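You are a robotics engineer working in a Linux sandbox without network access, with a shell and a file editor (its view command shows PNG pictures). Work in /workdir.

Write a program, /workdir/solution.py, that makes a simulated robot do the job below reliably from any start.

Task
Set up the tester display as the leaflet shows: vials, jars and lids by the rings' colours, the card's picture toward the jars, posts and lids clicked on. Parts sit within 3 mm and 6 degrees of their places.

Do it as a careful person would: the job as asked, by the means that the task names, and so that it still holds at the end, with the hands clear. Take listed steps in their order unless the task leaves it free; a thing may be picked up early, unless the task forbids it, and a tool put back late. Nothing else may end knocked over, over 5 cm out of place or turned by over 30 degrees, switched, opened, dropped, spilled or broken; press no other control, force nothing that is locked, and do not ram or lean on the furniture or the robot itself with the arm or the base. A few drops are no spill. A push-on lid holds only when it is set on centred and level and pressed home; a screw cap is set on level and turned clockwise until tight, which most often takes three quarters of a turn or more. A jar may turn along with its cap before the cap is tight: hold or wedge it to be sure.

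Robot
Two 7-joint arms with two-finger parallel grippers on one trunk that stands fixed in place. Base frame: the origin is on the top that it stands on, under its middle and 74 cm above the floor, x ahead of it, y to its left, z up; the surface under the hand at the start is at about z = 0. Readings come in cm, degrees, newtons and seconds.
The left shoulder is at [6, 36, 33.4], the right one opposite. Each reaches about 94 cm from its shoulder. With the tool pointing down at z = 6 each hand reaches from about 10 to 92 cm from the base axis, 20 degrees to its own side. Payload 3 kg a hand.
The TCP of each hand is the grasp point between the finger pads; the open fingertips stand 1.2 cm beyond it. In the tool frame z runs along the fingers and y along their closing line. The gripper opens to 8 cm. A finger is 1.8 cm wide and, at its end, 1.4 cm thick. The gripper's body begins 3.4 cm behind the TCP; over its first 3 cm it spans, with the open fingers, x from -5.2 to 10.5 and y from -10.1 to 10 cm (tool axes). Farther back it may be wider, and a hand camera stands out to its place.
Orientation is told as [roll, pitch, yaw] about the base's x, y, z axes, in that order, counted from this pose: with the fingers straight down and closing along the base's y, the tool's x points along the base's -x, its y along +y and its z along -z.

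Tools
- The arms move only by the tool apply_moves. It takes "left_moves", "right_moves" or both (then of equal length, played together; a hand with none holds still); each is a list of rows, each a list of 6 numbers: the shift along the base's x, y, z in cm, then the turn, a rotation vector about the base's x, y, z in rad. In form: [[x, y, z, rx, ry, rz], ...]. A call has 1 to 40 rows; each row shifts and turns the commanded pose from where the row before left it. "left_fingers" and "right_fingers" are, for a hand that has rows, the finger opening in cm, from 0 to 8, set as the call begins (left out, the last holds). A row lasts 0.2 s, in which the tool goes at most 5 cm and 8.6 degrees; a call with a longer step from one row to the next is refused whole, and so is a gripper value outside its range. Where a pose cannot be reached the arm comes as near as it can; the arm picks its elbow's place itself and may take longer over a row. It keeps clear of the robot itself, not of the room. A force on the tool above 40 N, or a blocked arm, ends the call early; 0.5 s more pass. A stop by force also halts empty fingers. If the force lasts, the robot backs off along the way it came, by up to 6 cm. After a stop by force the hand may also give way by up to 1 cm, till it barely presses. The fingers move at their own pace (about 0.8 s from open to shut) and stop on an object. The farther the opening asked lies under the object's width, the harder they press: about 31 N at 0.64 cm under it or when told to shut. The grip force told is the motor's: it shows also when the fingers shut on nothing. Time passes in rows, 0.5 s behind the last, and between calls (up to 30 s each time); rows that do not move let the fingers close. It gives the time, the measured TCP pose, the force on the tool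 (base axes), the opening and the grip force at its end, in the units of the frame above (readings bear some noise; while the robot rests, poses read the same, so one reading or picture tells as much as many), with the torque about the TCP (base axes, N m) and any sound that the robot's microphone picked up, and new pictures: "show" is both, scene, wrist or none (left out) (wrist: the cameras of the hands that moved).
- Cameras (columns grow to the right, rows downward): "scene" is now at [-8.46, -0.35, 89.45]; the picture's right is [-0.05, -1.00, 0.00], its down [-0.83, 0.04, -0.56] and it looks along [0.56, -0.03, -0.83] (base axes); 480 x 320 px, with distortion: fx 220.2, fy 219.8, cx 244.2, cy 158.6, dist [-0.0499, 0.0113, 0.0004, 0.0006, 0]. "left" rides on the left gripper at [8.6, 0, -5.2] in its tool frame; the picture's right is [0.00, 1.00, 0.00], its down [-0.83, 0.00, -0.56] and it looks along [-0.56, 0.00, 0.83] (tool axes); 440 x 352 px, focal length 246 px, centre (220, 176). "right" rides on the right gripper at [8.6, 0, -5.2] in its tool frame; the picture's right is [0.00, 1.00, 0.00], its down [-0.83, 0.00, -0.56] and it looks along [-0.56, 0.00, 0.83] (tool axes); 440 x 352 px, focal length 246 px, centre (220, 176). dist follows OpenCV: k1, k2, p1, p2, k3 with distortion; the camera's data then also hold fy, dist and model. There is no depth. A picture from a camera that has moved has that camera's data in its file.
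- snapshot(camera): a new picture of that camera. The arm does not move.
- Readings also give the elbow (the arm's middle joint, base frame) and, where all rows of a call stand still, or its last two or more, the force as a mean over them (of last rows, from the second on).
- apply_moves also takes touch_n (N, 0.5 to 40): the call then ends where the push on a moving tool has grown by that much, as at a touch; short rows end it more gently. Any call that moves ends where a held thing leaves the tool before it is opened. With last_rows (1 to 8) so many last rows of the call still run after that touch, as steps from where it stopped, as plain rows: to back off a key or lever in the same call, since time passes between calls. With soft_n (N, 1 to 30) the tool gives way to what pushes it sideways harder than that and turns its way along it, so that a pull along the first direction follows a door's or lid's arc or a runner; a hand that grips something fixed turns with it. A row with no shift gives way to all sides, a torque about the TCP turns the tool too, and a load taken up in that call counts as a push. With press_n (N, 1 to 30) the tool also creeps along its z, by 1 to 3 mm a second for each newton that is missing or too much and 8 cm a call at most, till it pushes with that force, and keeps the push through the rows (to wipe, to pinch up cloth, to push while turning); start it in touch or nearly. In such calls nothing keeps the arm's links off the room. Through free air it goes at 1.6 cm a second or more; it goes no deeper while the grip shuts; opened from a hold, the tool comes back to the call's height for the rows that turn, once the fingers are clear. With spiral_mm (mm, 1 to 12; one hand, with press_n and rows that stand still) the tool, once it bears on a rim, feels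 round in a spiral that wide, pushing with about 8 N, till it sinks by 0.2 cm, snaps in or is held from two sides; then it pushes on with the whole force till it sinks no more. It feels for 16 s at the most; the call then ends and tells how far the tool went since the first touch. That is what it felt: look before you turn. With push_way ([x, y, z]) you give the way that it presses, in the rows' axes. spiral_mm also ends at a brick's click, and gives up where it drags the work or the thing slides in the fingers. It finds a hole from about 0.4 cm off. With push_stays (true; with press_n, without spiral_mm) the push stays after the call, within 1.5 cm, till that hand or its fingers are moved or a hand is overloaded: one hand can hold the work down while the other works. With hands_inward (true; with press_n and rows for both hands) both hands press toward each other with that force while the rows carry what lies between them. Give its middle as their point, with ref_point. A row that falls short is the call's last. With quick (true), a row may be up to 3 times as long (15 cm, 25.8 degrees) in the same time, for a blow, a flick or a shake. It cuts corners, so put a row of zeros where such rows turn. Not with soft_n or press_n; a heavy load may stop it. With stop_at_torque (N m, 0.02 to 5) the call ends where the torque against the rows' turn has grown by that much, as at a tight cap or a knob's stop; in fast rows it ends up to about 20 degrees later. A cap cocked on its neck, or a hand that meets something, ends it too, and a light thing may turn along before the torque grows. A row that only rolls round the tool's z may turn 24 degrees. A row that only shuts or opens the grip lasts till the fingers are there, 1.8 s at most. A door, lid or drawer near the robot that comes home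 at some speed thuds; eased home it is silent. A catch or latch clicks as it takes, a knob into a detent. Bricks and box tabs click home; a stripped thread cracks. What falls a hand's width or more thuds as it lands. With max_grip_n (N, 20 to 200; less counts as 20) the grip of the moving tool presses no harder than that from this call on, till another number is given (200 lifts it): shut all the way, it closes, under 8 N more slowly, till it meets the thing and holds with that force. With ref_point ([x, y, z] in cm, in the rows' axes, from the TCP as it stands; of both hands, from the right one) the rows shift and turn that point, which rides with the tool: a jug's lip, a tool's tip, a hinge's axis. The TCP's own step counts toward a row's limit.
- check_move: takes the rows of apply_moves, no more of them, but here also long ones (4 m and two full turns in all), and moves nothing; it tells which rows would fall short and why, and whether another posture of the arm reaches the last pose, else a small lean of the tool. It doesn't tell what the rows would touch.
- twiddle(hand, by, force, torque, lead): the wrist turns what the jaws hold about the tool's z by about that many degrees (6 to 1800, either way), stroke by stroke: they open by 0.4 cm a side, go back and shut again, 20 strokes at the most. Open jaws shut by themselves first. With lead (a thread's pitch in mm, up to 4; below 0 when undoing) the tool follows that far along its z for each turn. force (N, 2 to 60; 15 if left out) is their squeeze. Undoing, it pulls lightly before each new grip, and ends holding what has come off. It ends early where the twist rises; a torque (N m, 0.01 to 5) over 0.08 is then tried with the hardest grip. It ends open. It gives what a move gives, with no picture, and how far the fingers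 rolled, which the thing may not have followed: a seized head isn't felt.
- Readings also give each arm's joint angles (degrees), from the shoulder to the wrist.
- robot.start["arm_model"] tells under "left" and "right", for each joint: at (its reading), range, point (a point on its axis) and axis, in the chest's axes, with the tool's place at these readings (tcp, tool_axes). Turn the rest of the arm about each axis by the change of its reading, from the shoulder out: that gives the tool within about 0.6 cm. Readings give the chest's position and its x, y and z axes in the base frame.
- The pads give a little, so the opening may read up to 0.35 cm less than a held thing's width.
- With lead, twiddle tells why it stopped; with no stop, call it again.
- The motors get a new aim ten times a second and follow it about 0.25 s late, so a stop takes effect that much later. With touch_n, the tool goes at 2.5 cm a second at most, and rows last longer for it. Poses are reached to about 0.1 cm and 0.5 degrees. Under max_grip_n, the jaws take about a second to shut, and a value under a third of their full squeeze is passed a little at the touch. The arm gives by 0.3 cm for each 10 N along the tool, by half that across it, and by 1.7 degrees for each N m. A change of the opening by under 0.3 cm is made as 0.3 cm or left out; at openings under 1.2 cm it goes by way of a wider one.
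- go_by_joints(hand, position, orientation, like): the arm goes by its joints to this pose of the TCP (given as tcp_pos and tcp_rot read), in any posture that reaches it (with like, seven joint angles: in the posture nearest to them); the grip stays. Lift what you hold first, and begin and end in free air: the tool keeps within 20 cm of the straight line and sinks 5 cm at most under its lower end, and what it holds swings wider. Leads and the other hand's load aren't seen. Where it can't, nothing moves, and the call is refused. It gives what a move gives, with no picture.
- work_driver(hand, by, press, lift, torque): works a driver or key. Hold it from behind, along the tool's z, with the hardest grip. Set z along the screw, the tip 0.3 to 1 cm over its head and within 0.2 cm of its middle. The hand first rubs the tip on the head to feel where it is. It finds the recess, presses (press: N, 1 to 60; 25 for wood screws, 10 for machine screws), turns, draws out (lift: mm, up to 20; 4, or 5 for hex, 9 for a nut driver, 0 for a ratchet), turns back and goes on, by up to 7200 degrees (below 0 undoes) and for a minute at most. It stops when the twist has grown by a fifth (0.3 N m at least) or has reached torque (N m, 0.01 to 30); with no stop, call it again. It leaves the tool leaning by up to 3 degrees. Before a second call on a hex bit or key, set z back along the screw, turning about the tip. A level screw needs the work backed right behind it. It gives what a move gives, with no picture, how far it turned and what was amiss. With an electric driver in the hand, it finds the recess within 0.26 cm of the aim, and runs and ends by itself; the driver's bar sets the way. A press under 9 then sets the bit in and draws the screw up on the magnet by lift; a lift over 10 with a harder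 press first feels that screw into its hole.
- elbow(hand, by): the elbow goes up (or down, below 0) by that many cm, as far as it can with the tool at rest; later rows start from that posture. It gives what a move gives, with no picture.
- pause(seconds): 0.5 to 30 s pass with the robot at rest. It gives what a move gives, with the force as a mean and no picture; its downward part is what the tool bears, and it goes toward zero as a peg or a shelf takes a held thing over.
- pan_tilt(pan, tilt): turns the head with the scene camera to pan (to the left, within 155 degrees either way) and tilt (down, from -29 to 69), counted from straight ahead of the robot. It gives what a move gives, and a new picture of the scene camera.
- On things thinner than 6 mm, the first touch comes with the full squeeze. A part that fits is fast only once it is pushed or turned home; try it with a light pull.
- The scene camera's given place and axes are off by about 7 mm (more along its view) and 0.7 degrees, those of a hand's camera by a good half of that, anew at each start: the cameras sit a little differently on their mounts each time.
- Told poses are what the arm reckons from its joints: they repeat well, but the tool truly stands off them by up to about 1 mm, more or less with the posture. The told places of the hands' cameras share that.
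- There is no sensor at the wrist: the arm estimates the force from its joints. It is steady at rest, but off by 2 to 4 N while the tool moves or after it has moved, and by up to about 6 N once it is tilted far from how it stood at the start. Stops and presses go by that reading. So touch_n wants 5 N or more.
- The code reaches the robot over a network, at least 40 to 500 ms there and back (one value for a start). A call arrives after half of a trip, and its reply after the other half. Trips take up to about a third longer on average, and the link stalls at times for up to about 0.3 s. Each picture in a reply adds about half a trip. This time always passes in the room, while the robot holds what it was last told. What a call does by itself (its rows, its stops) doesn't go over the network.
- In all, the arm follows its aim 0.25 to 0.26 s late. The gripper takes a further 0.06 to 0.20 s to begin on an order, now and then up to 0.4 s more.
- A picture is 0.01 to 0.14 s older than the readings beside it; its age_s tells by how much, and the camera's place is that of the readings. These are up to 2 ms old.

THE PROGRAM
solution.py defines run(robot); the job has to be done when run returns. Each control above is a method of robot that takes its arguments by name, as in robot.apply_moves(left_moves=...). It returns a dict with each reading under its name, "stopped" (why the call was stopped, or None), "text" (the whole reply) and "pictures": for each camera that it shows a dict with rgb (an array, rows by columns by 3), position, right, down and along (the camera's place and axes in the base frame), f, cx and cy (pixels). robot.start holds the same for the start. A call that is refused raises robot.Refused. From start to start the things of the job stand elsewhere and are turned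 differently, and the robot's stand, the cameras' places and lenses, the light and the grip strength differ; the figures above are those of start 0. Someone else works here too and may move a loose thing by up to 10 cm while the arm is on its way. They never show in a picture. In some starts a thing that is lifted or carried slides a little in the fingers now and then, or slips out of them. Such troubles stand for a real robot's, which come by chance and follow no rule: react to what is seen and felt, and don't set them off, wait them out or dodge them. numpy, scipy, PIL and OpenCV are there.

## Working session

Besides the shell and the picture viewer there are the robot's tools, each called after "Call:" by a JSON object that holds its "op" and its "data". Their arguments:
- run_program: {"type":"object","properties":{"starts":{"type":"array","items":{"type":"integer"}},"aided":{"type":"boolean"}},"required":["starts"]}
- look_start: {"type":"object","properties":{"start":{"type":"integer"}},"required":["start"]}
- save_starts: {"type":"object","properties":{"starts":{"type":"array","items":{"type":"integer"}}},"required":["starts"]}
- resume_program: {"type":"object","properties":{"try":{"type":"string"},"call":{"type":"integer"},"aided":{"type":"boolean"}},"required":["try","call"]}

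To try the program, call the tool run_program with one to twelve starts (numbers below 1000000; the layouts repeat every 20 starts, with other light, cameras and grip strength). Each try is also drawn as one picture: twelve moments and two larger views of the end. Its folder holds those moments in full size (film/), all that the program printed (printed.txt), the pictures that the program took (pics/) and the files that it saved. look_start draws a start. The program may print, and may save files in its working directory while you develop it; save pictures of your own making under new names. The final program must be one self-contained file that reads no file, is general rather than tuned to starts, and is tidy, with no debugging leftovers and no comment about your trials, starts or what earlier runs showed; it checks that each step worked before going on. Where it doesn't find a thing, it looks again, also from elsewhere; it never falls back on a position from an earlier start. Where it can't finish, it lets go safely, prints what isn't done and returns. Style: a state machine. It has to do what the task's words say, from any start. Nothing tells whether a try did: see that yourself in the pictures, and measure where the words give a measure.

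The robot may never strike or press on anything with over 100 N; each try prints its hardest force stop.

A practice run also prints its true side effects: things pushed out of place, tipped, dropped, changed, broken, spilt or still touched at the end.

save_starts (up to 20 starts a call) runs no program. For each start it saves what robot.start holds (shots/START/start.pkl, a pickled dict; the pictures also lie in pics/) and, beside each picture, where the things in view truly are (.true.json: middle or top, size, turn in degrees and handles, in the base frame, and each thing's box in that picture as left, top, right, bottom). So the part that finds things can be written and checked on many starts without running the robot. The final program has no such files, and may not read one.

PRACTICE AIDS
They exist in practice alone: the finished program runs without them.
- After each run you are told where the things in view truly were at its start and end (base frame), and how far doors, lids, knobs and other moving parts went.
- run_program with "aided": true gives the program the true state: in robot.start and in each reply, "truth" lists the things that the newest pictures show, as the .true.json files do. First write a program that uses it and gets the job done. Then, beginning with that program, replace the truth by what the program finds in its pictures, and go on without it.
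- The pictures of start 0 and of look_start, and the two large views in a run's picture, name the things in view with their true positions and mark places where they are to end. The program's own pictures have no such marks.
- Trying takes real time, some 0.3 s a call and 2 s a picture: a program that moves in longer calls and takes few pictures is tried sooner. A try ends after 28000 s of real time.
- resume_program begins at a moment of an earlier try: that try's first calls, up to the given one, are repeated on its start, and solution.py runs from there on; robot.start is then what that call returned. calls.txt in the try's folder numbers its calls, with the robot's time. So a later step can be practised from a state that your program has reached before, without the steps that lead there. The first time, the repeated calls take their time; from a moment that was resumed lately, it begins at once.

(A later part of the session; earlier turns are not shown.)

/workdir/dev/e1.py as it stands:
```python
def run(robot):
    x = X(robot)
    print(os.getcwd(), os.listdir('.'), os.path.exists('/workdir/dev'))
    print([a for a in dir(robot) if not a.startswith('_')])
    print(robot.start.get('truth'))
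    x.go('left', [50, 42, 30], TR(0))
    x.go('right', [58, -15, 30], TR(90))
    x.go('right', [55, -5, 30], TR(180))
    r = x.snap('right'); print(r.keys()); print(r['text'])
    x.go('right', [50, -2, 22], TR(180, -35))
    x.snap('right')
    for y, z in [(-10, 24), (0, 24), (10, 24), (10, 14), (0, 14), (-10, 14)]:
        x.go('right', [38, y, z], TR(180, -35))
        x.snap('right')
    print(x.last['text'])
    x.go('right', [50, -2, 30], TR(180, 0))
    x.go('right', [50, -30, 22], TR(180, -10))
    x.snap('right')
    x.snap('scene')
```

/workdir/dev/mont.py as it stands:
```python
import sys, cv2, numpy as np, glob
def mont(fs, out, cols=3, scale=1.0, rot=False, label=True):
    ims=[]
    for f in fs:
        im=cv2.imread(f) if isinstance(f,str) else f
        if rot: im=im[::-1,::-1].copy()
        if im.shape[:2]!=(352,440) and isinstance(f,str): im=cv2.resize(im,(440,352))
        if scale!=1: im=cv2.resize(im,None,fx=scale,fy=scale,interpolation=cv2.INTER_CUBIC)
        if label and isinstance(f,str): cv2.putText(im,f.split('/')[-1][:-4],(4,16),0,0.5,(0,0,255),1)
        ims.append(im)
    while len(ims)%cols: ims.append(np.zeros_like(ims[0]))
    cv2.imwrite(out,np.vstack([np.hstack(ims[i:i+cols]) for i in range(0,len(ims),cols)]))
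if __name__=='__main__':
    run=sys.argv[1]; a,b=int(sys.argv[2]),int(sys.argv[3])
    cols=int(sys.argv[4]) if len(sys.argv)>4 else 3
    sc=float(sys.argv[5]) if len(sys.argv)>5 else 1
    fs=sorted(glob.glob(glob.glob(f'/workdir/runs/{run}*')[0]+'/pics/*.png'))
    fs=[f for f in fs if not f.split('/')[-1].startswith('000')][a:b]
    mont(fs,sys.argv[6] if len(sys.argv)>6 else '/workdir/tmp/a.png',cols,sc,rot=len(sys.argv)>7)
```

View /workdir/tmp/a.png

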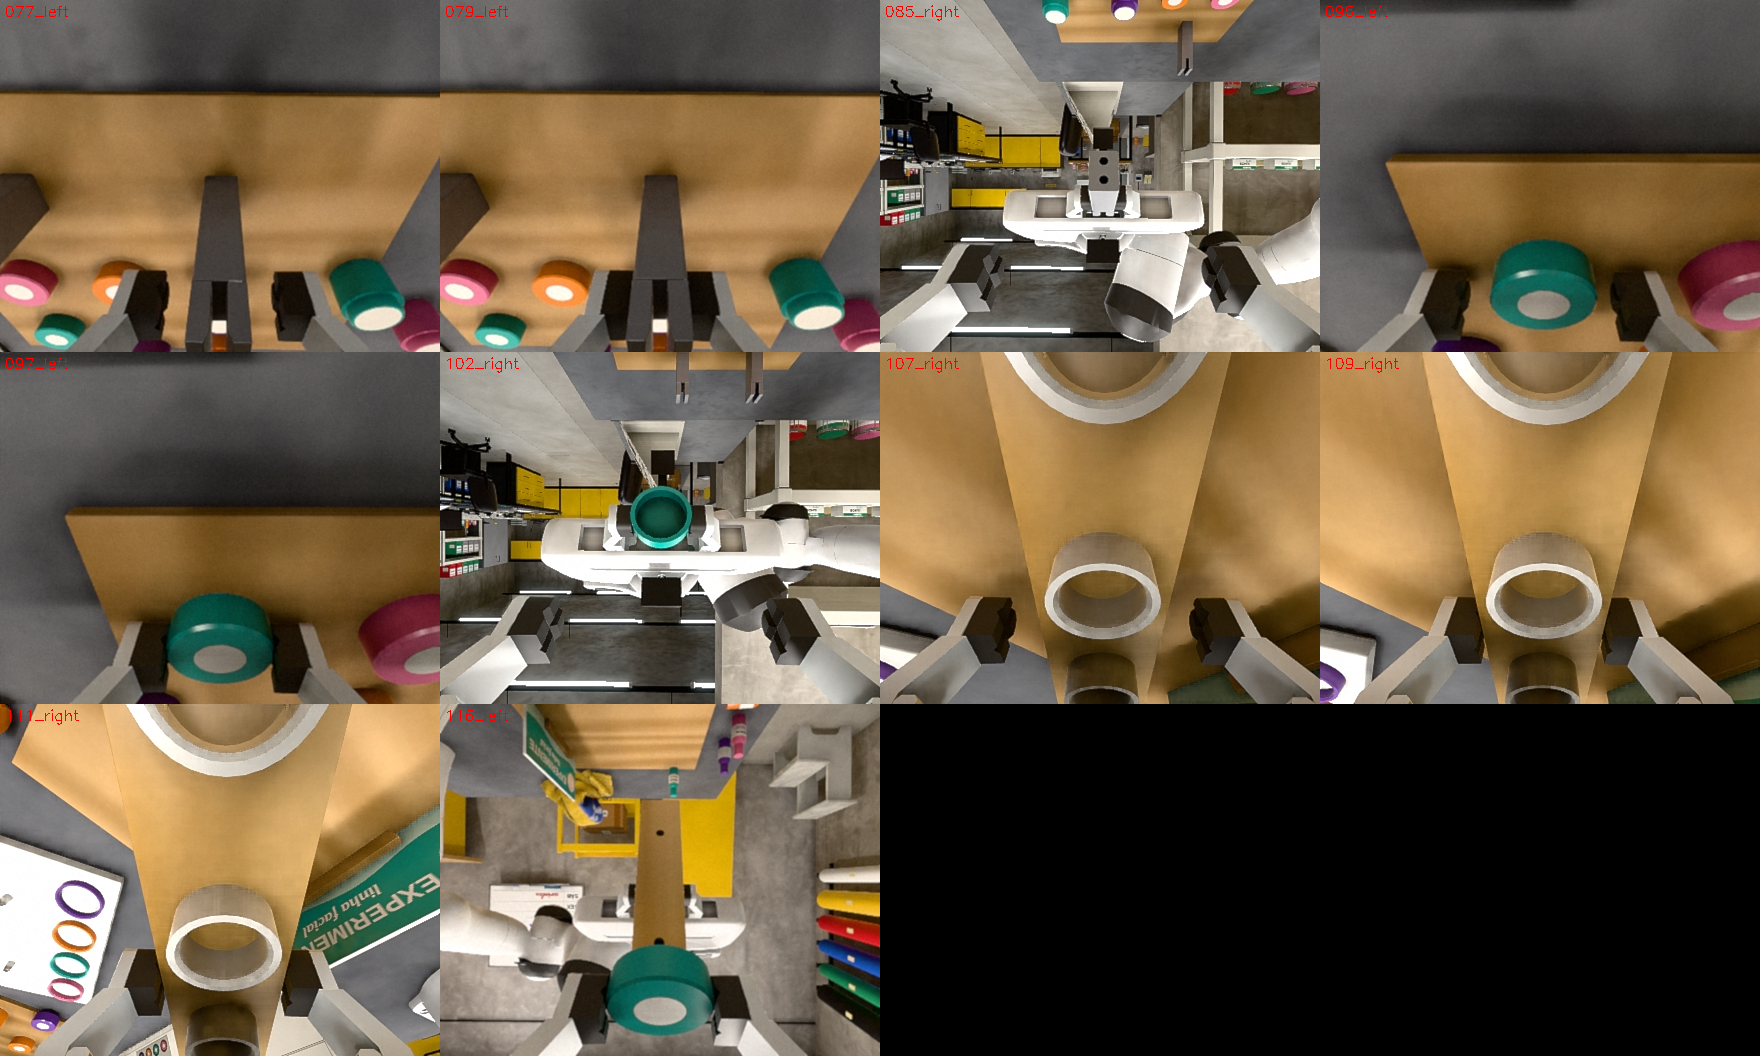

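```bash
cd /workdir; cat > dev/p1_geom.py <<'EOF'
"""Sets up the tester display in the leaflet's order: posts, riser, card, vials, jars, lids.

Lengths are in cm and angles in degrees. A pose is a 4 x 4 matrix in the base frame. A part's
own frame has its origin in the middle of its underside, z up and x along its length.
"""
from dataclasses import dataclass, field

import cv2
import numpy as np
from scipy.optimize import least_squares
from scipy.spatial.transform import Rotation

# ------------------------------------------------------------------------------------ poses

UP = np.array([0.0, 0.0, 1.0])
TOOL_DOWN = np.diag([-1.0, 1.0, -1.0])


def turn(axis, degrees):
    return Rotation.from_euler(axis, degrees, degrees=True).as_matrix()


def pose_of(position=(0, 0, 0), axes=None):
    pose = np.eye(4)
    pose[:3, 3] = position
    if axes is not None:
        pose[:3, :3] = axes
    return pose


def upright(x, y, z, yaw=0.0):
    return pose_of((x, y, z), turn("z", yaw))


def inverse(pose):
    axes = pose[:3, :3].T
    return pose_of(-axes @ pose[:3, 3], axes)


def apply(pose, points):
    return np.asarray(points, float) @ pose[:3, :3].T + pose[:3, 3]


def shifted(pose, shift):
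    return pose_of(pose[:3, 3] + shift, pose[:3, :3])


def nudged(pose, twist):
    """The pose shifted by twist[:3] and turned about its origin by twist[3:] (radians)."""
    return pose_of(pose[:3, 3] + twist[:3], Rotation.from_rotvec(twist[3:]).as_matrix() @ pose[:3, :3])


def twist_between(start, end):
    spin = Rotation.from_matrix(end[:3, :3] @ start[:3, :3].T).as_rotvec()
    return np.concatenate([end[:3, 3] - start[:3, 3], spin])


def yaw_of(pose):
    return float(np.degrees(np.arctan2(pose[1, 0], pose[0, 0])))


def tilt_of(pose):
    return float(np.degrees(np.arccos(np.clip(pose[2, 2], -1, 1))))


def wrap(angle, period=360.0):
    return (angle + period / 2) % period - period / 2


def unit(vectors):
    vectors = np.asarray(vectors, float)
    return vectors / np.maximum(np.linalg.norm(vectors, axis=-1, keepdims=True), 1e-9)


def tool_axes(heading, lean=0.0):
    """Fingers down, the camera looking toward `heading`, the hand leaning to the camera's side."""
    return turn("z", heading) @ turn("y", -lean) @ TOOL_DOWN


# ----------------------------------------------------------------------------------- solids


class Box:
    def __init__(self, paint, x, y, z):
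        self.paint = paint
        self.low, self.high = np.array([x, y, z], float).T
        self.middle, self.half = (self.low + self.high) / 2, (self.high - self.low) / 2

    def hit(self, eye, rays):
        """How far along each ray the solid is met (inf if not), and on which face."""
        safe = np.where(np.abs(rays) < 1e-9, 1e-9, rays)
        first, second = (self.low - eye) / safe, (self.high - eye) / safe
        entries = np.minimum(first, second)
        near, far = entries.max(axis=1), np.maximum(first, second).min(axis=1)
        return np.where((near < far) & (near > 0), near, np.inf), entries.argmax(axis=1)

    def distance(self, points):
        beyond = np.abs(points - self.middle) - self.half
        return np.linalg.norm(np.maximum(beyond, 0), axis=-1) + np.minimum(beyond.max(axis=-1), 0)

    def edges(self, eye, spacing):
        """Points along the lines that may show in a picture, and the lines' directions."""
        points, tangents = [], []
        for axis in range(3):
            along = spread(self.half[axis], spacing)
            for first in (-1, 1):
                for second in (-1, 1):
                    corner = self.middle + np.roll([0, first, second], axis) * self.half
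                    points.append(corner + np.outer(along, np.eye(3)[axis]))
                    tangents.append(np.tile(np.eye(3)[axis], (len(along), 1)))
        return np.vstack(points), np.vstack(tangents)


class Tube:
    """An upright cylinder, hollow if it has a bore."""

    def __init__(self, paint, radius, z, bore=0.0, at=(0.0, 0.0)):
        self.paint, self.radius, self.bore = paint, radius, bore
        self.low, self.high = np.array([*np.subtract(at, radius), z[0]]), np.array([*np.add(at, radius), z[1]])
        self.middle, self.half = (self.low + self.high) / 2, (self.high - self.low) / 2

    def hit(self, eye, rays):
        eye = eye - self.middle
        square = np.maximum((rays[:, :2] ** 2).sum(axis=1), 1e-12)
        closest = -(rays[:, :2] @ eye[:2]) / square
        miss = eye[:2] @ eye[:2] - square * closest ** 2
        hits = []
        for radius, side in ((self.radius, -1), (self.bore, 1)):
            reach = closest + side * np.sqrt(np.maximum(radius ** 2 - miss, 0) / square)
            met = (miss < radius ** 2 - 1e-9) & (np.abs(eye[2] + reach * rays[:, 2]) <= self.half[2])
            hits.append(np.where(met & (reach > 0), reach, np.inf))
        rise = np.where(np.abs(rays[:, 2]) < 1e-9, 1e-9, rays[:, 2])
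        reach = (-np.sign(rise) * self.half[2] - eye[2]) / rise
        off = np.linalg.norm(eye[:2] + reach[:, None] * rays[:, :2], axis=1)
        hits.append(np.where((off <= self.radius) & (off >= self.bore) & (reach > 0), reach, np.inf))
        return np.min(hits, axis=0), np.argmin(hits, axis=0)

    def distance(self, points):
        offset = points - self.middle
        beyond = np.stack([np.linalg.norm(offset[..., :2], axis=-1) - self.radius,
                           np.abs(offset[..., 2]) - self.half[2]], axis=-1)
        return np.linalg.norm(np.maximum(beyond, 0), axis=-1) + np.minimum(beyond.max(axis=-1), 0)

    def edges(self, eye, spacing):
        points, tangents = [], []
        for radius in (self.radius, self.bore) if self.bore else (self.radius,):
            angle = np.linspace(0, 2 * np.pi, max(10, int(2 * np.pi * radius / spacing)), endpoint=False)
            outward = np.stack([np.cos(angle), np.sin(angle), 0 * angle], axis=1)
            for side in (-1, 1):
                points.append(self.middle + radius * outward + side * self.half[2] * UP)
                tangents.append(np.cross(UP, outward))
        toward = (eye - self.middle)[:2]
        if np.hypot(*toward) > self.radius:
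            along = spread(self.half[2], spacing)
            for side in (-1, 1):
                angle = np.arctan2(toward[1], toward[0]) + side * np.arccos(self.radius / np.hypot(*toward))
                flank = self.middle + self.radius * np.array([np.cos(angle), np.sin(angle), 0])
                points.append(flank + np.outer(along, UP))
                tangents.append(np.tile(UP, (len(along), 1)))
        return np.vstack(points), np.vstack(tangents)


def spread(half, spacing):
    count = max(1, int(round(2 * half / spacing)))
    return ((np.arange(count) + 0.5) / count * 2 - 1) * half


def cast(solids, pose, eye, rays):
    """Per ray: the distance to the body, the index of the solid that is met (or -1), its face."""
    local_eye, local_rays = apply(inverse(pose), eye), rays @ pose[:3, :3]
    reach, face = np.array([solid.hit(local_eye, local_rays) for solid in solids]).transpose(1, 0, 2)
    index, each = reach.argmin(axis=0), np.arange(len(rays))
    nearest = reach[index, each]
    return nearest, np.where(np.isfinite(nearest), index, -1), np.where(np.isfinite(nearest), face[index, each], -1)
EOF
cat > dev/meas0.py <<'EOF'
import sys; sys.path.insert(0,'/workdir/dev')
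from p1_geom import *
import pickle
from mont import mont
L=pickle.load(open('/workdir/runs/006_start0/log.pkl','rb'))
def campose(p): return pose_of(p['position'],np.array([unit(p['right']),unit(p['down']),unit(p['along'])]).T)
def proj(C,P,p):
    q=apply(inverse(C),P); return q[:,:2]/q[:,2:]*p['f']+[p['cx']-.5,p['cy']-.5]
def outline(solids,pose,C,p,sp):
    eye=C[:3,3]; le=apply(inverse(pose),eye)
    E=[s.edges(le,sp) for s in solids]
    P=np.vstack([e[0] for e in E]); T=np.vstack([e[1] for e in E])
    W=apply(pose,P); d=np.linalg.norm(W-eye,axis=1); rays=(W-eye)/d[:,None]
    side=unit(np.cross(rays,T@pose[:3,:3].T))
    a=cast(solids,pose,eye,unit(rays+side*0.3/p['f'])); b=cast(solids,pose,eye,unit(rays-side*0.3/p['f']))
    vis=(np.maximum(a[0],b[0])>d-0.15)&((a[1]!=b[1])|(a[2]!=b[2]))
    same=np.array([s.paint for s in solids]+['x'])
    vis&=~((same[a[1]]==same[b[1]])&(a[2]==b[2])&(np.abs(np.nan_to_num(a[0]-b[0],nan=9))<0.2))
    return P,T,vis,same[a[1]],same[b[1]]
def plinth(h=1.6,ri=2.05,ro=2.3,rh=0.6,px=2.8,ry=-5.8,pinx=6,piny=0.4,pinr=.35,pinh=1.0,gx=6.6,gs=0.6,gy=6.6,gr=0.2,gh=0.8):
    s=[Box('white',(-12.2,12.2),(-8.8,8.8),(0,h))]
    for c,k in zip(('pink','teal','orange','purple'),(-3,-1,1,3)): s.append(Tube(c,ro,(h,h+rh),ri,(k*px,ry)))
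    for k in (-1,1):
        s.append(Tube('pin',pinr,(h,h+pinh),at=(k*pinx,piny)))
        for j in (-1,1): s.append(Tube('pin',gr,(h,h+gh),at=(k*gx+j*gs,gy)))
    return s
def riser(h=2.8,ri=1.25,ro=1.5,top=4.0,px=2.8):
    return [Box('wood',(-10.8,10.8),(-2.2,2.2),(0,h))]+[Tube('white',ro,(h,top),ri,(k*px,0)) for k in (-3,-1,1,3)]
def post(w=0.3,d=5.6): return [Box('grey',(-1.3,1.3),(-.9,.9),(0,d)),Box('grey',(-1.3,1.3),(-.9,-w),(d,8)),Box('grey',(-1.3,1.3),(w,.9),(d,8))]
def jar(h=2.4,rn=1.6,rc=1.45,top=3.1,r=1.9): return [Tube('c',r,(0,h)),Tube('c',rn,(h,top)),Tube('white',rc,(top-.1,top+.005))]
def lid(rd=0.9,top=1.3,r=1.9): return [Tube('c',r,(0,top)),Tube('white',rd,(top-.1,top+.005))]
def vial(h=4.2,l0=1.2,l1=3.2,rc=0.7,top=6.3,r=1.1): return [Tube('c',r,(0,l0)),Tube('white',r,(l0,l1)),Tube('c',r,(l1,h)),Tube('c',rc,(h,top))]
def draw(l,items,C=None,sc=3,crop=None):
    p=l['pic']; C=campose(p) if C is None else C
    im=cv2.resize(p['rgb'][:,:,::-1],None,fx=sc,fy=sc,interpolation=cv2.INTER_CUBIC); U=[]
    for s,pose in items:
        P,T,vis,_,_=outline(s,pose,C,p,0.2)
        uv=(proj(C,apply(pose,P[vis]),p)+.5)*sc-.5; U.append(uv)
        for u in uv: cv2.circle(im,tuple(int(round(a)) for a in u),1,(0,255,0),-1)
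    if crop:
        U=np.vstack(U); m=(U.min(0)+U.max(0))/2
        im=cv2.getRectSubPix(im,crop,(float(m[0]),float(m[1])))
    return im
if __name__=='__main__':
    print([(i,l['tag'],l['cam']) for i,l in enumerate(L)])
    ims=[draw(L[i],[(plinth(),upright(55.2,-2.2,0,-70))],sc=2) for i in (1,3)]
    ims+=[draw(L[9],[(riser(),upright(48,-27.7,.6,134))],sc=2),draw(L[22],[(post(),upright(52,35.5,.6,90)),(jar(),upright(52,27.7,.6)),(lid(),upright(45,27.7,.6))],sc=2)]
    mont(ims,'/workdir/tmp/a.png',2)
EOF
python3 dev/meas0.py 2>&1 | grep -v Warn
```

```text
[(0, 'plinth', 'right'), (1, 'plinth', 'right'), (2, 'plinth', 'right'), (3, 'plinth', 'right'), (4, 'plinth', 'right'), (5, 'plinth', 'right'), (6, 'plinth', 'right'), (7, 'riser', 'right'), (8, 'riser', 'right'), (9, 'riser', 'right'), (10, 'riser', 'right'), (11, 'vial', 'right'), (12, 'vial', 'right'), (13, 'vial', 'right'), (14, 'card', 'right'), (15, 'card', 'right'), (16, 'plinth', 'left'), (17, 'plinth', 'left'), (18, 'plinth', 'left'), (19, 'plinth', 'left'), (20, 'post', 'left'), (21, 'post', 'left'), (22, 'post', 'left'), (23, 'post', 'left'), (24, 'jar', 'left'), (25, 'jar', 'left'), (26, 'jar', 'left'), (27, 'pregrip', 'left'), (28, 'grip', 'left'), (29, 'under', 'right'), (30, 'pregrip', 'left'), (31, 'grip', 'left'), (32, 'under', 'right'), (33, 'pregrip', 'right'), (34, 'grip', 'right'), (35, 'grip', 'right'), (36, 'under', 'left')]
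```

View /workdir/tmp/a.png

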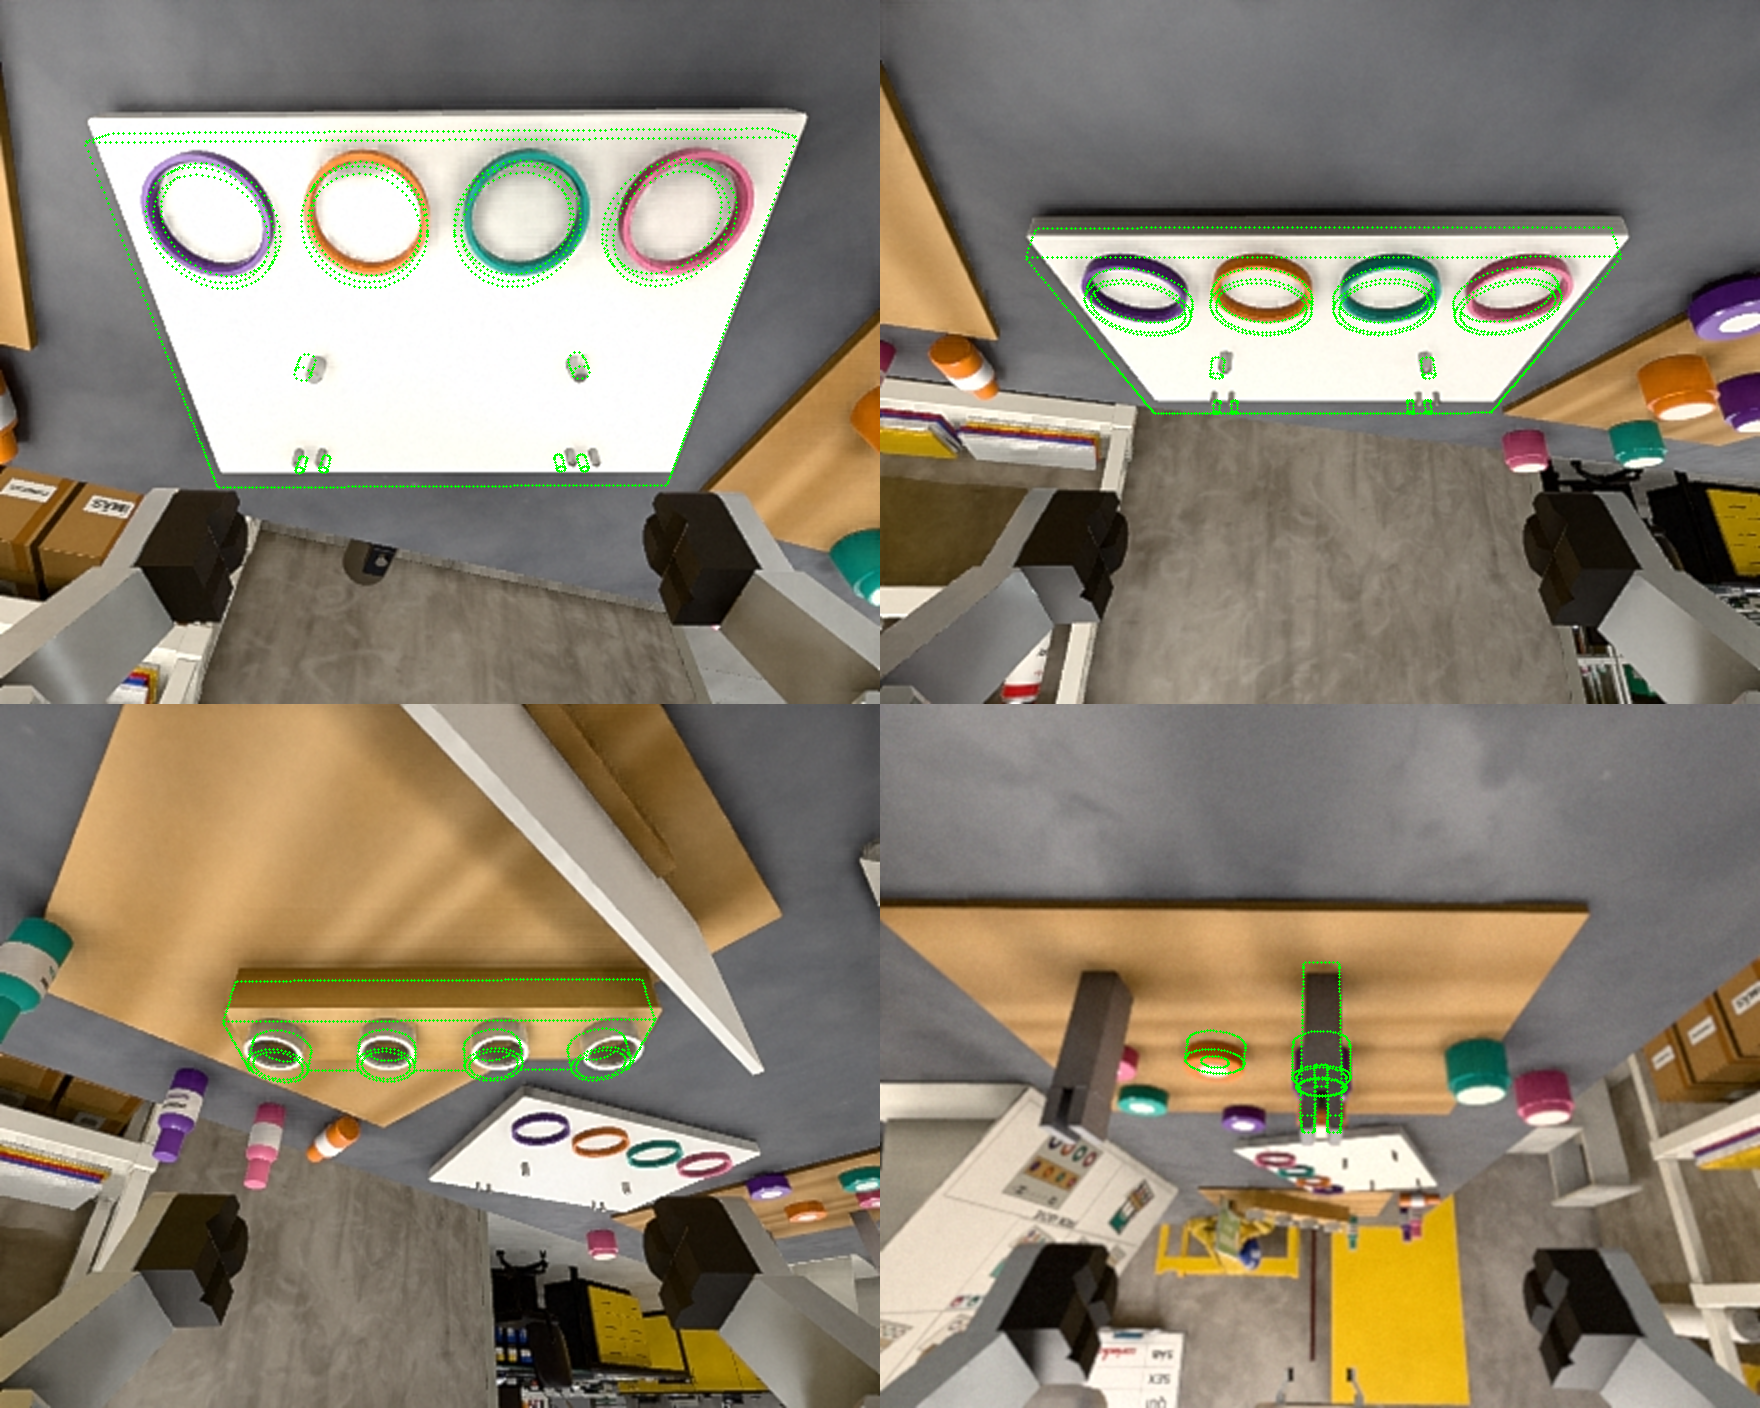

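```bash
cd /workdir; cat > dev/col.py <<'EOF'
import cv2, numpy as np, json, pickle
ims=[]
for s in range(20):
    d=pickle.load(open(f'shots/{s}/start.pkl','rb'))
    row=[]
    for c in ('left','right'):
        rgb=d['pictures'][c]['rgb']
        ims.append(cv2.resize(rgb[:220,:,::-1],None,fx=0.8,fy=0.8,interpolation=cv2.INTER_AREA))
cv2.imwrite('tmp/a.png',np.vstack([np.hstack(ims[i:i+5]) for i in range(0,40,5)]))
EOF
python3 dev/col.py
```

```text
(no output)
```

View /workdir/tmp/a.png

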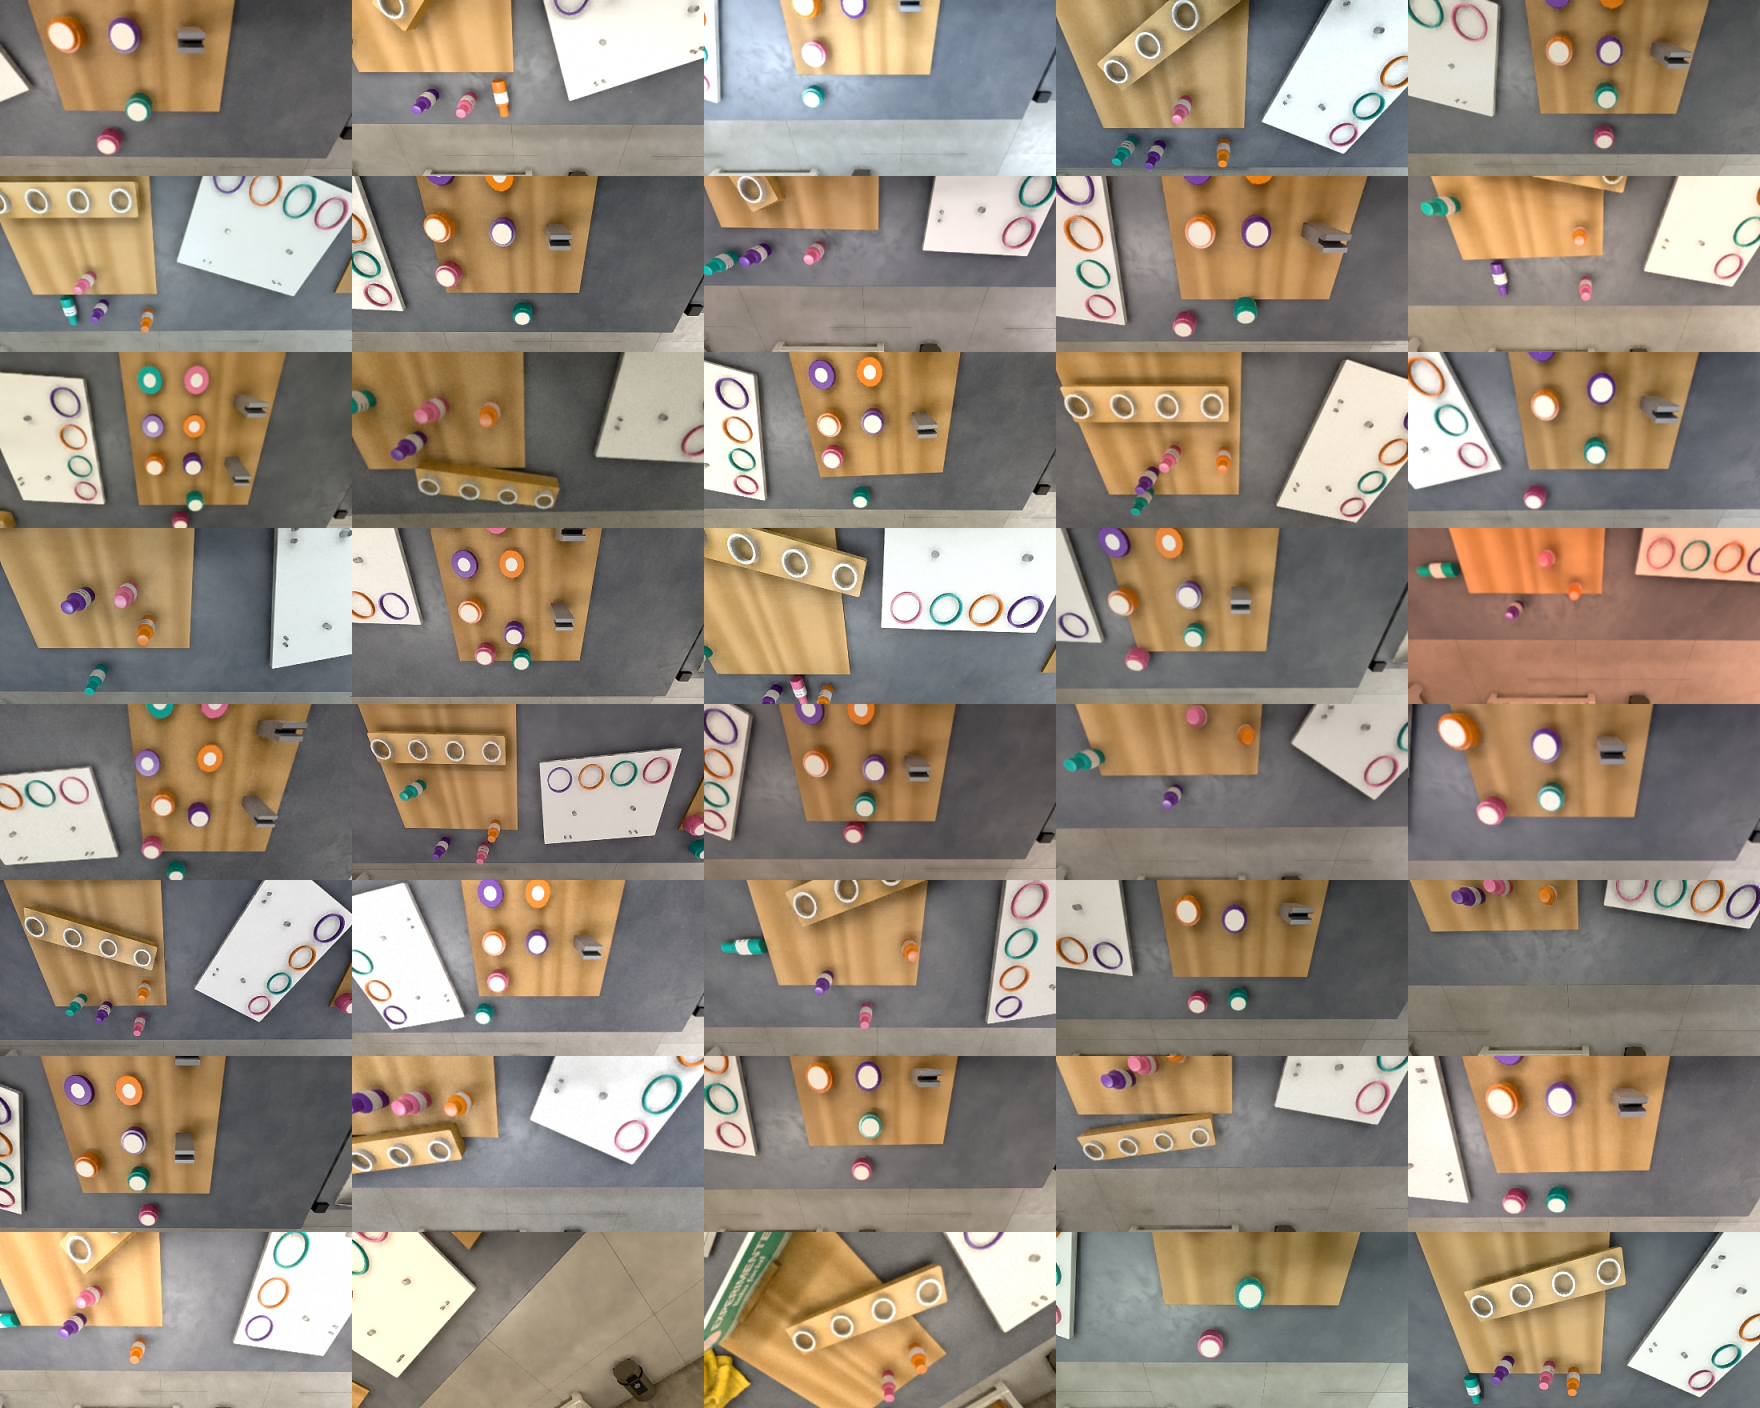

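```bash
cd /workdir; cat > dev/meas1.py <<'EOF'
import warnings; warnings.filterwarnings('ignore')
from meas0 import *
import inspect
def sample(im,uv):
    sh=uv.shape[:-1]; m=uv.reshape(-1,uv.shape[-2],2).astype(np.float32)
    return cv2.remap(im,m[...,0],m[...,1],cv2.INTER_CUBIC,borderMode=cv2.BORDER_REPLICATE).reshape(*sh,-1)
def mounted(p,m): 
    return campose(p)@pose_of(m[:3],Rotation.from_rotvec(m[3:]).as_matrix())
def find(l,C,solids,pose,rng,sp=0.3):
    p=l['pic']; im=p['rgb'].astype(np.float32)
    P,T,vis,a,b=outline(solids,pose,C,p,sp)
    uv=proj(C,apply(pose,P),p); t=unit(proj(C,apply(pose,P+T*.01),p)-uv); n=t[:,::-1]*[1,-1]
    vis&=(uv[:,0]>4)&(uv[:,0]<435)&(uv[:,1]>4)&(uv[:,1]<240+100*(np.abs(uv[:,0]-220)<85))
    s=np.arange(-rng-1,rng+1.01,.25)
    prof=sum(sample(im,uv[:,None]+n[:,None]*s[:,None]+t[:,None]*k) for k in (-.7,0,.7))/3
    g=np.linalg.norm(prof[:,4:]-prof[:,:-4],axis=2); s=s[2:-2]
    pk=(g[:,1:-1]>=g[:,2:])&(g[:,1:-1]>g[:,:-2])
    sc=np.minimum(g[:,1:-1],60)*pk*np.exp(-.5*(s[1:-1]/(rng*.6))**2)
    k=sc.argmax(1)+1; e=np.arange(len(k))
    d=s[k]+.25*.5*(g[e,k-1]-g[e,k+1])/(g[e,k-1]-2*g[e,k]+g[e,k+1]-1e-9)
    vis&=(sc.max(1)>8)
    return np.flatnonzero(vis),(uv+n*d[:,None])[vis],n[vis],np.minimum(g[e,k][vis]/40,1)
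def points(solids,pose,C,sp=0.3):
    le=apply(inverse(pose),C[:3,3]); return apply(pose,np.vstack([s.edges(le,sp)[0] for s in solids]))
def bundle(views,items,x,free,rngs,sig=None):
    # x: dict of named params ; items(x)-> list of (solids,pose)
    for rng in rngs:
        def cam(x,i): return mounted(L[i]['pic'],np.array([x[L[i]['cam'][0]+str(k)] for k in range(6)]))
        obs=[(i,j,find(L[i],cam(x,i),s,po,rng)) for i in views for j,(s,po) in enumerate(items(x))]
        def res(x):
            it=items(x)
            return np.concatenate([((proj(cam(x,i),points(*it[j],cam(x,i))[o[0]],L[i]['pic'])-o[1])*o[2]).sum(1) for i,j,o in obs])
        r=res(x); w0=np.concatenate([o[3] for _,_,o in obs])
        J=np.array([(res({**x,k:x[k]+1e-6})-r)/1e-6 for k in free]).T
        d=np.zeros(len(free))
        for _ in range(6):
            e=r+J@d; w=w0/(1+(e/max(.4,rng*.25))**2)
            d=-np.linalg.solve(J.T@(J*w[:,None])+np.eye(len(free))*30,J.T@(w*r))
        x={**x,**{k:x[k]+v for k,v in zip(free,d)}}
    print('n',len(r),'median',np.median(np.abs(e)).round(3),{k:round(float(x[k]),3) for k in free})
    o=0; s=''
    for i,j,ob in obs: s+=f'{i}:{np.median(np.abs(e[o:o+len(ob[0])])):.2f} '; o+=len(ob[0])
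    print(s)
    return x
def defaults(f,pre=''): return {pre+k:v.default+1e-4 for k,v in inspect.signature(f).parameters.items()}
def build(f,x,pre=''): return f(**{k:x[pre+k] for k in inspect.signature(f).parameters})
MK=[c+str(k) for c in 'rl' for k in range(6)]
if __name__=='__main__':
    V=[0,1,2,3,4,5,6,16,17,18,19]
    for i in V:
        p=L[i]['pic']; uv=proj(campose(p),apply(upright(55.2,-2.2,0,-70),[[x,-11,0] for x in range(-8,9)]+[[14,y,0] for y in range(-6,6)]+[[-14,y,0] for y in range(-6,6)]),p)
        c=np.median(sample(p['rgb'].astype(np.float32),uv[None])[0],axis=0); print(i,L[i]['cam'],c.round(),(c/c[1]).round(3))
    x={**{k:0. for k in MK},**defaults(plinth),'X':55.2,'Y':-2.2,'Z':0.,'A':-70.}
    x.update(pinx=5.8,piny=0.6,gx=6.8,h=1.4,pinh=1.2)
    # coarse: ring centroids
    obs=[]
    for i in V:
        p=L[i]['pic']; hsv=cv2.cvtColor(p['rgb'],cv2.COLOR_RGB2HSV)
        uv=proj(campose(p),apply(upright(55.2,-2.2,0,-70),[[k*2.8,-5.8,1.8] for k in (-3,-1,1,3)]),p)
        n,lab,st,ce=cv2.connectedComponentsWithStats((hsv[...,1]>70).astype(np.uint8))
        c=st[:,:2]+st[:,2:4]/2-.5
        for k,u in zip((-3,-1,1,3),uv):
            d=np.linalg.norm(c-u,axis=1)+1000*(st[:,4]<100)
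            if d.min()<18 and u[1]<240: obs.append((i,k,c[d.argmin()]))
    def r(v): return np.concatenate([proj(mounted(L[i]['pic'],v[:6] if L[i]['cam']=='right' else v[6:12]),apply(upright(v[12],v[13],0,v[14]),[[k*2.8,-5.8,1.8]]),L[i]['pic'])[0]-c for i,k,c in obs]+[v[:12]*np.tile([3,3,3,150,150,150],2)])
    s=least_squares(r,np.r_[np.zeros(12),55.2,-2.2,-70],loss='soft_l1'); print(len(obs),s.x.round(3),np.median(np.abs(s.fun)))
    x.update(dict(zip(MK+['X','Y','A'],s.x)))
    it=lambda x:[(build(plinth,x),upright(x['X'],x['Y'],x['Z'],x['A']))]
    x=bundle(V,it,x,MK+['X','Y','A','h','ry'],[5,4,3,3])
    x=bundle(V,it,x,MK+['X','Y','A','Z']+list(defaults(plinth)),[3,3,2,2,1.5,1.5,1.5])
    pickle.dump(x,open('/workdir/tmp/x.pkl','wb'))
    mont([draw(L[i],it(x),mounted(L[i]['pic'],np.array([x[L[i]['cam'][0]+str(k)] for k in range(6)])),sc=3,crop=(1000,560)) for i in (1,3,17,19)],'/workdir/tmp/a.png',2)
EOF
cd dev; python3 meas1.py
```

```text
0 right [120. 118. 120.] [1.017 1.    1.009]
1 right [107. 106. 108.] [1.009 1.    1.012]
2 right [118. 117. 118.] [1.009 1.    1.008]
3 right [107. 107. 107.] [0.999 1.    1.001]
4 right [118. 117. 116.] [1.008 1.    0.995]
5 right [116. 115. 116.] [1.008 1.    1.015]
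6 right [116. 115. 116.] [1.008 1.    1.014]
16 left [113. 110. 108.] [1.029 1.    0.981]
17 left [122. 120. 120.] [1.019 1.    0.999]
18 left [138. 134. 132.] [1.031 1.    0.984]
19 left [121. 119. 118.] [1.017 1.    0.992]
43 [-1.0200e-01  5.0300e-01  1.3350e+00 -5.0000e-03 -3.0000e-03  2.0000e-03
 -9.4000e-02 -3.4800e-01  1.6690e+00  5.0000e-03 -0.0000e+00 -6.0000e-03
  5.5584e+01 -2.0270e+00 -7.0182e+01] 0.47806061151585766
n 10483 median 0.798 {'r0': 0.219, 'r1': 0.319, 'r2': 0.762, 'r3': -0.011, 'r4': -0.016, 'r5': -0.002, 'l0': -0.11, 'l1': -0.333, 'l2': 1.18, 'l3': 0.008, 'l4': 0.002, 'l5': 0.001, 'X': 55.331, 'Y': -2.125, 'A': -70.363, 'h': 1.361, 'ry': -5.638}
0:0.72 1:0.73 2:0.69 3:0.96 4:0.79 5:0.75 6:0.70 16:0.86 17:0.94 18:0.91 19:0.79 
n 10890 median 0.309 {'r0': -0.145, 'r1': 0.401, 'r2': 0.418, 'r3': -0.006, 'r4': -0.002, 'r5': -0.006, 'l0': -0.098, 'l1': -0.234, 'l2': 0.68, 'l3': 0.013, 'l4': 0.001, 'l5': -0.012, 'X': 55.155, 'Y': -2.215, 'A': -69.773, 'Z': 0.263, 'h': 1.046, 'ri': 2.04, 'ro': 2.252, 'rh': 0.741, 'px': 2.909, 'ry': -5.502, 'pinx': 5.81, 'piny': 0.854, 'pinr': 0.195, 'pinh': 1.216, 'gx': 7.011, 'gs': 0.595, 'gy': 7.129, 'gr': 0.22, 'gh': 0.893}
0:0.38 1:0.24 2:0.24 3:0.23 4:0.31 5:0.24 6:0.25 16:0.62 17:0.37 18:0.33 19:0.38 
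```

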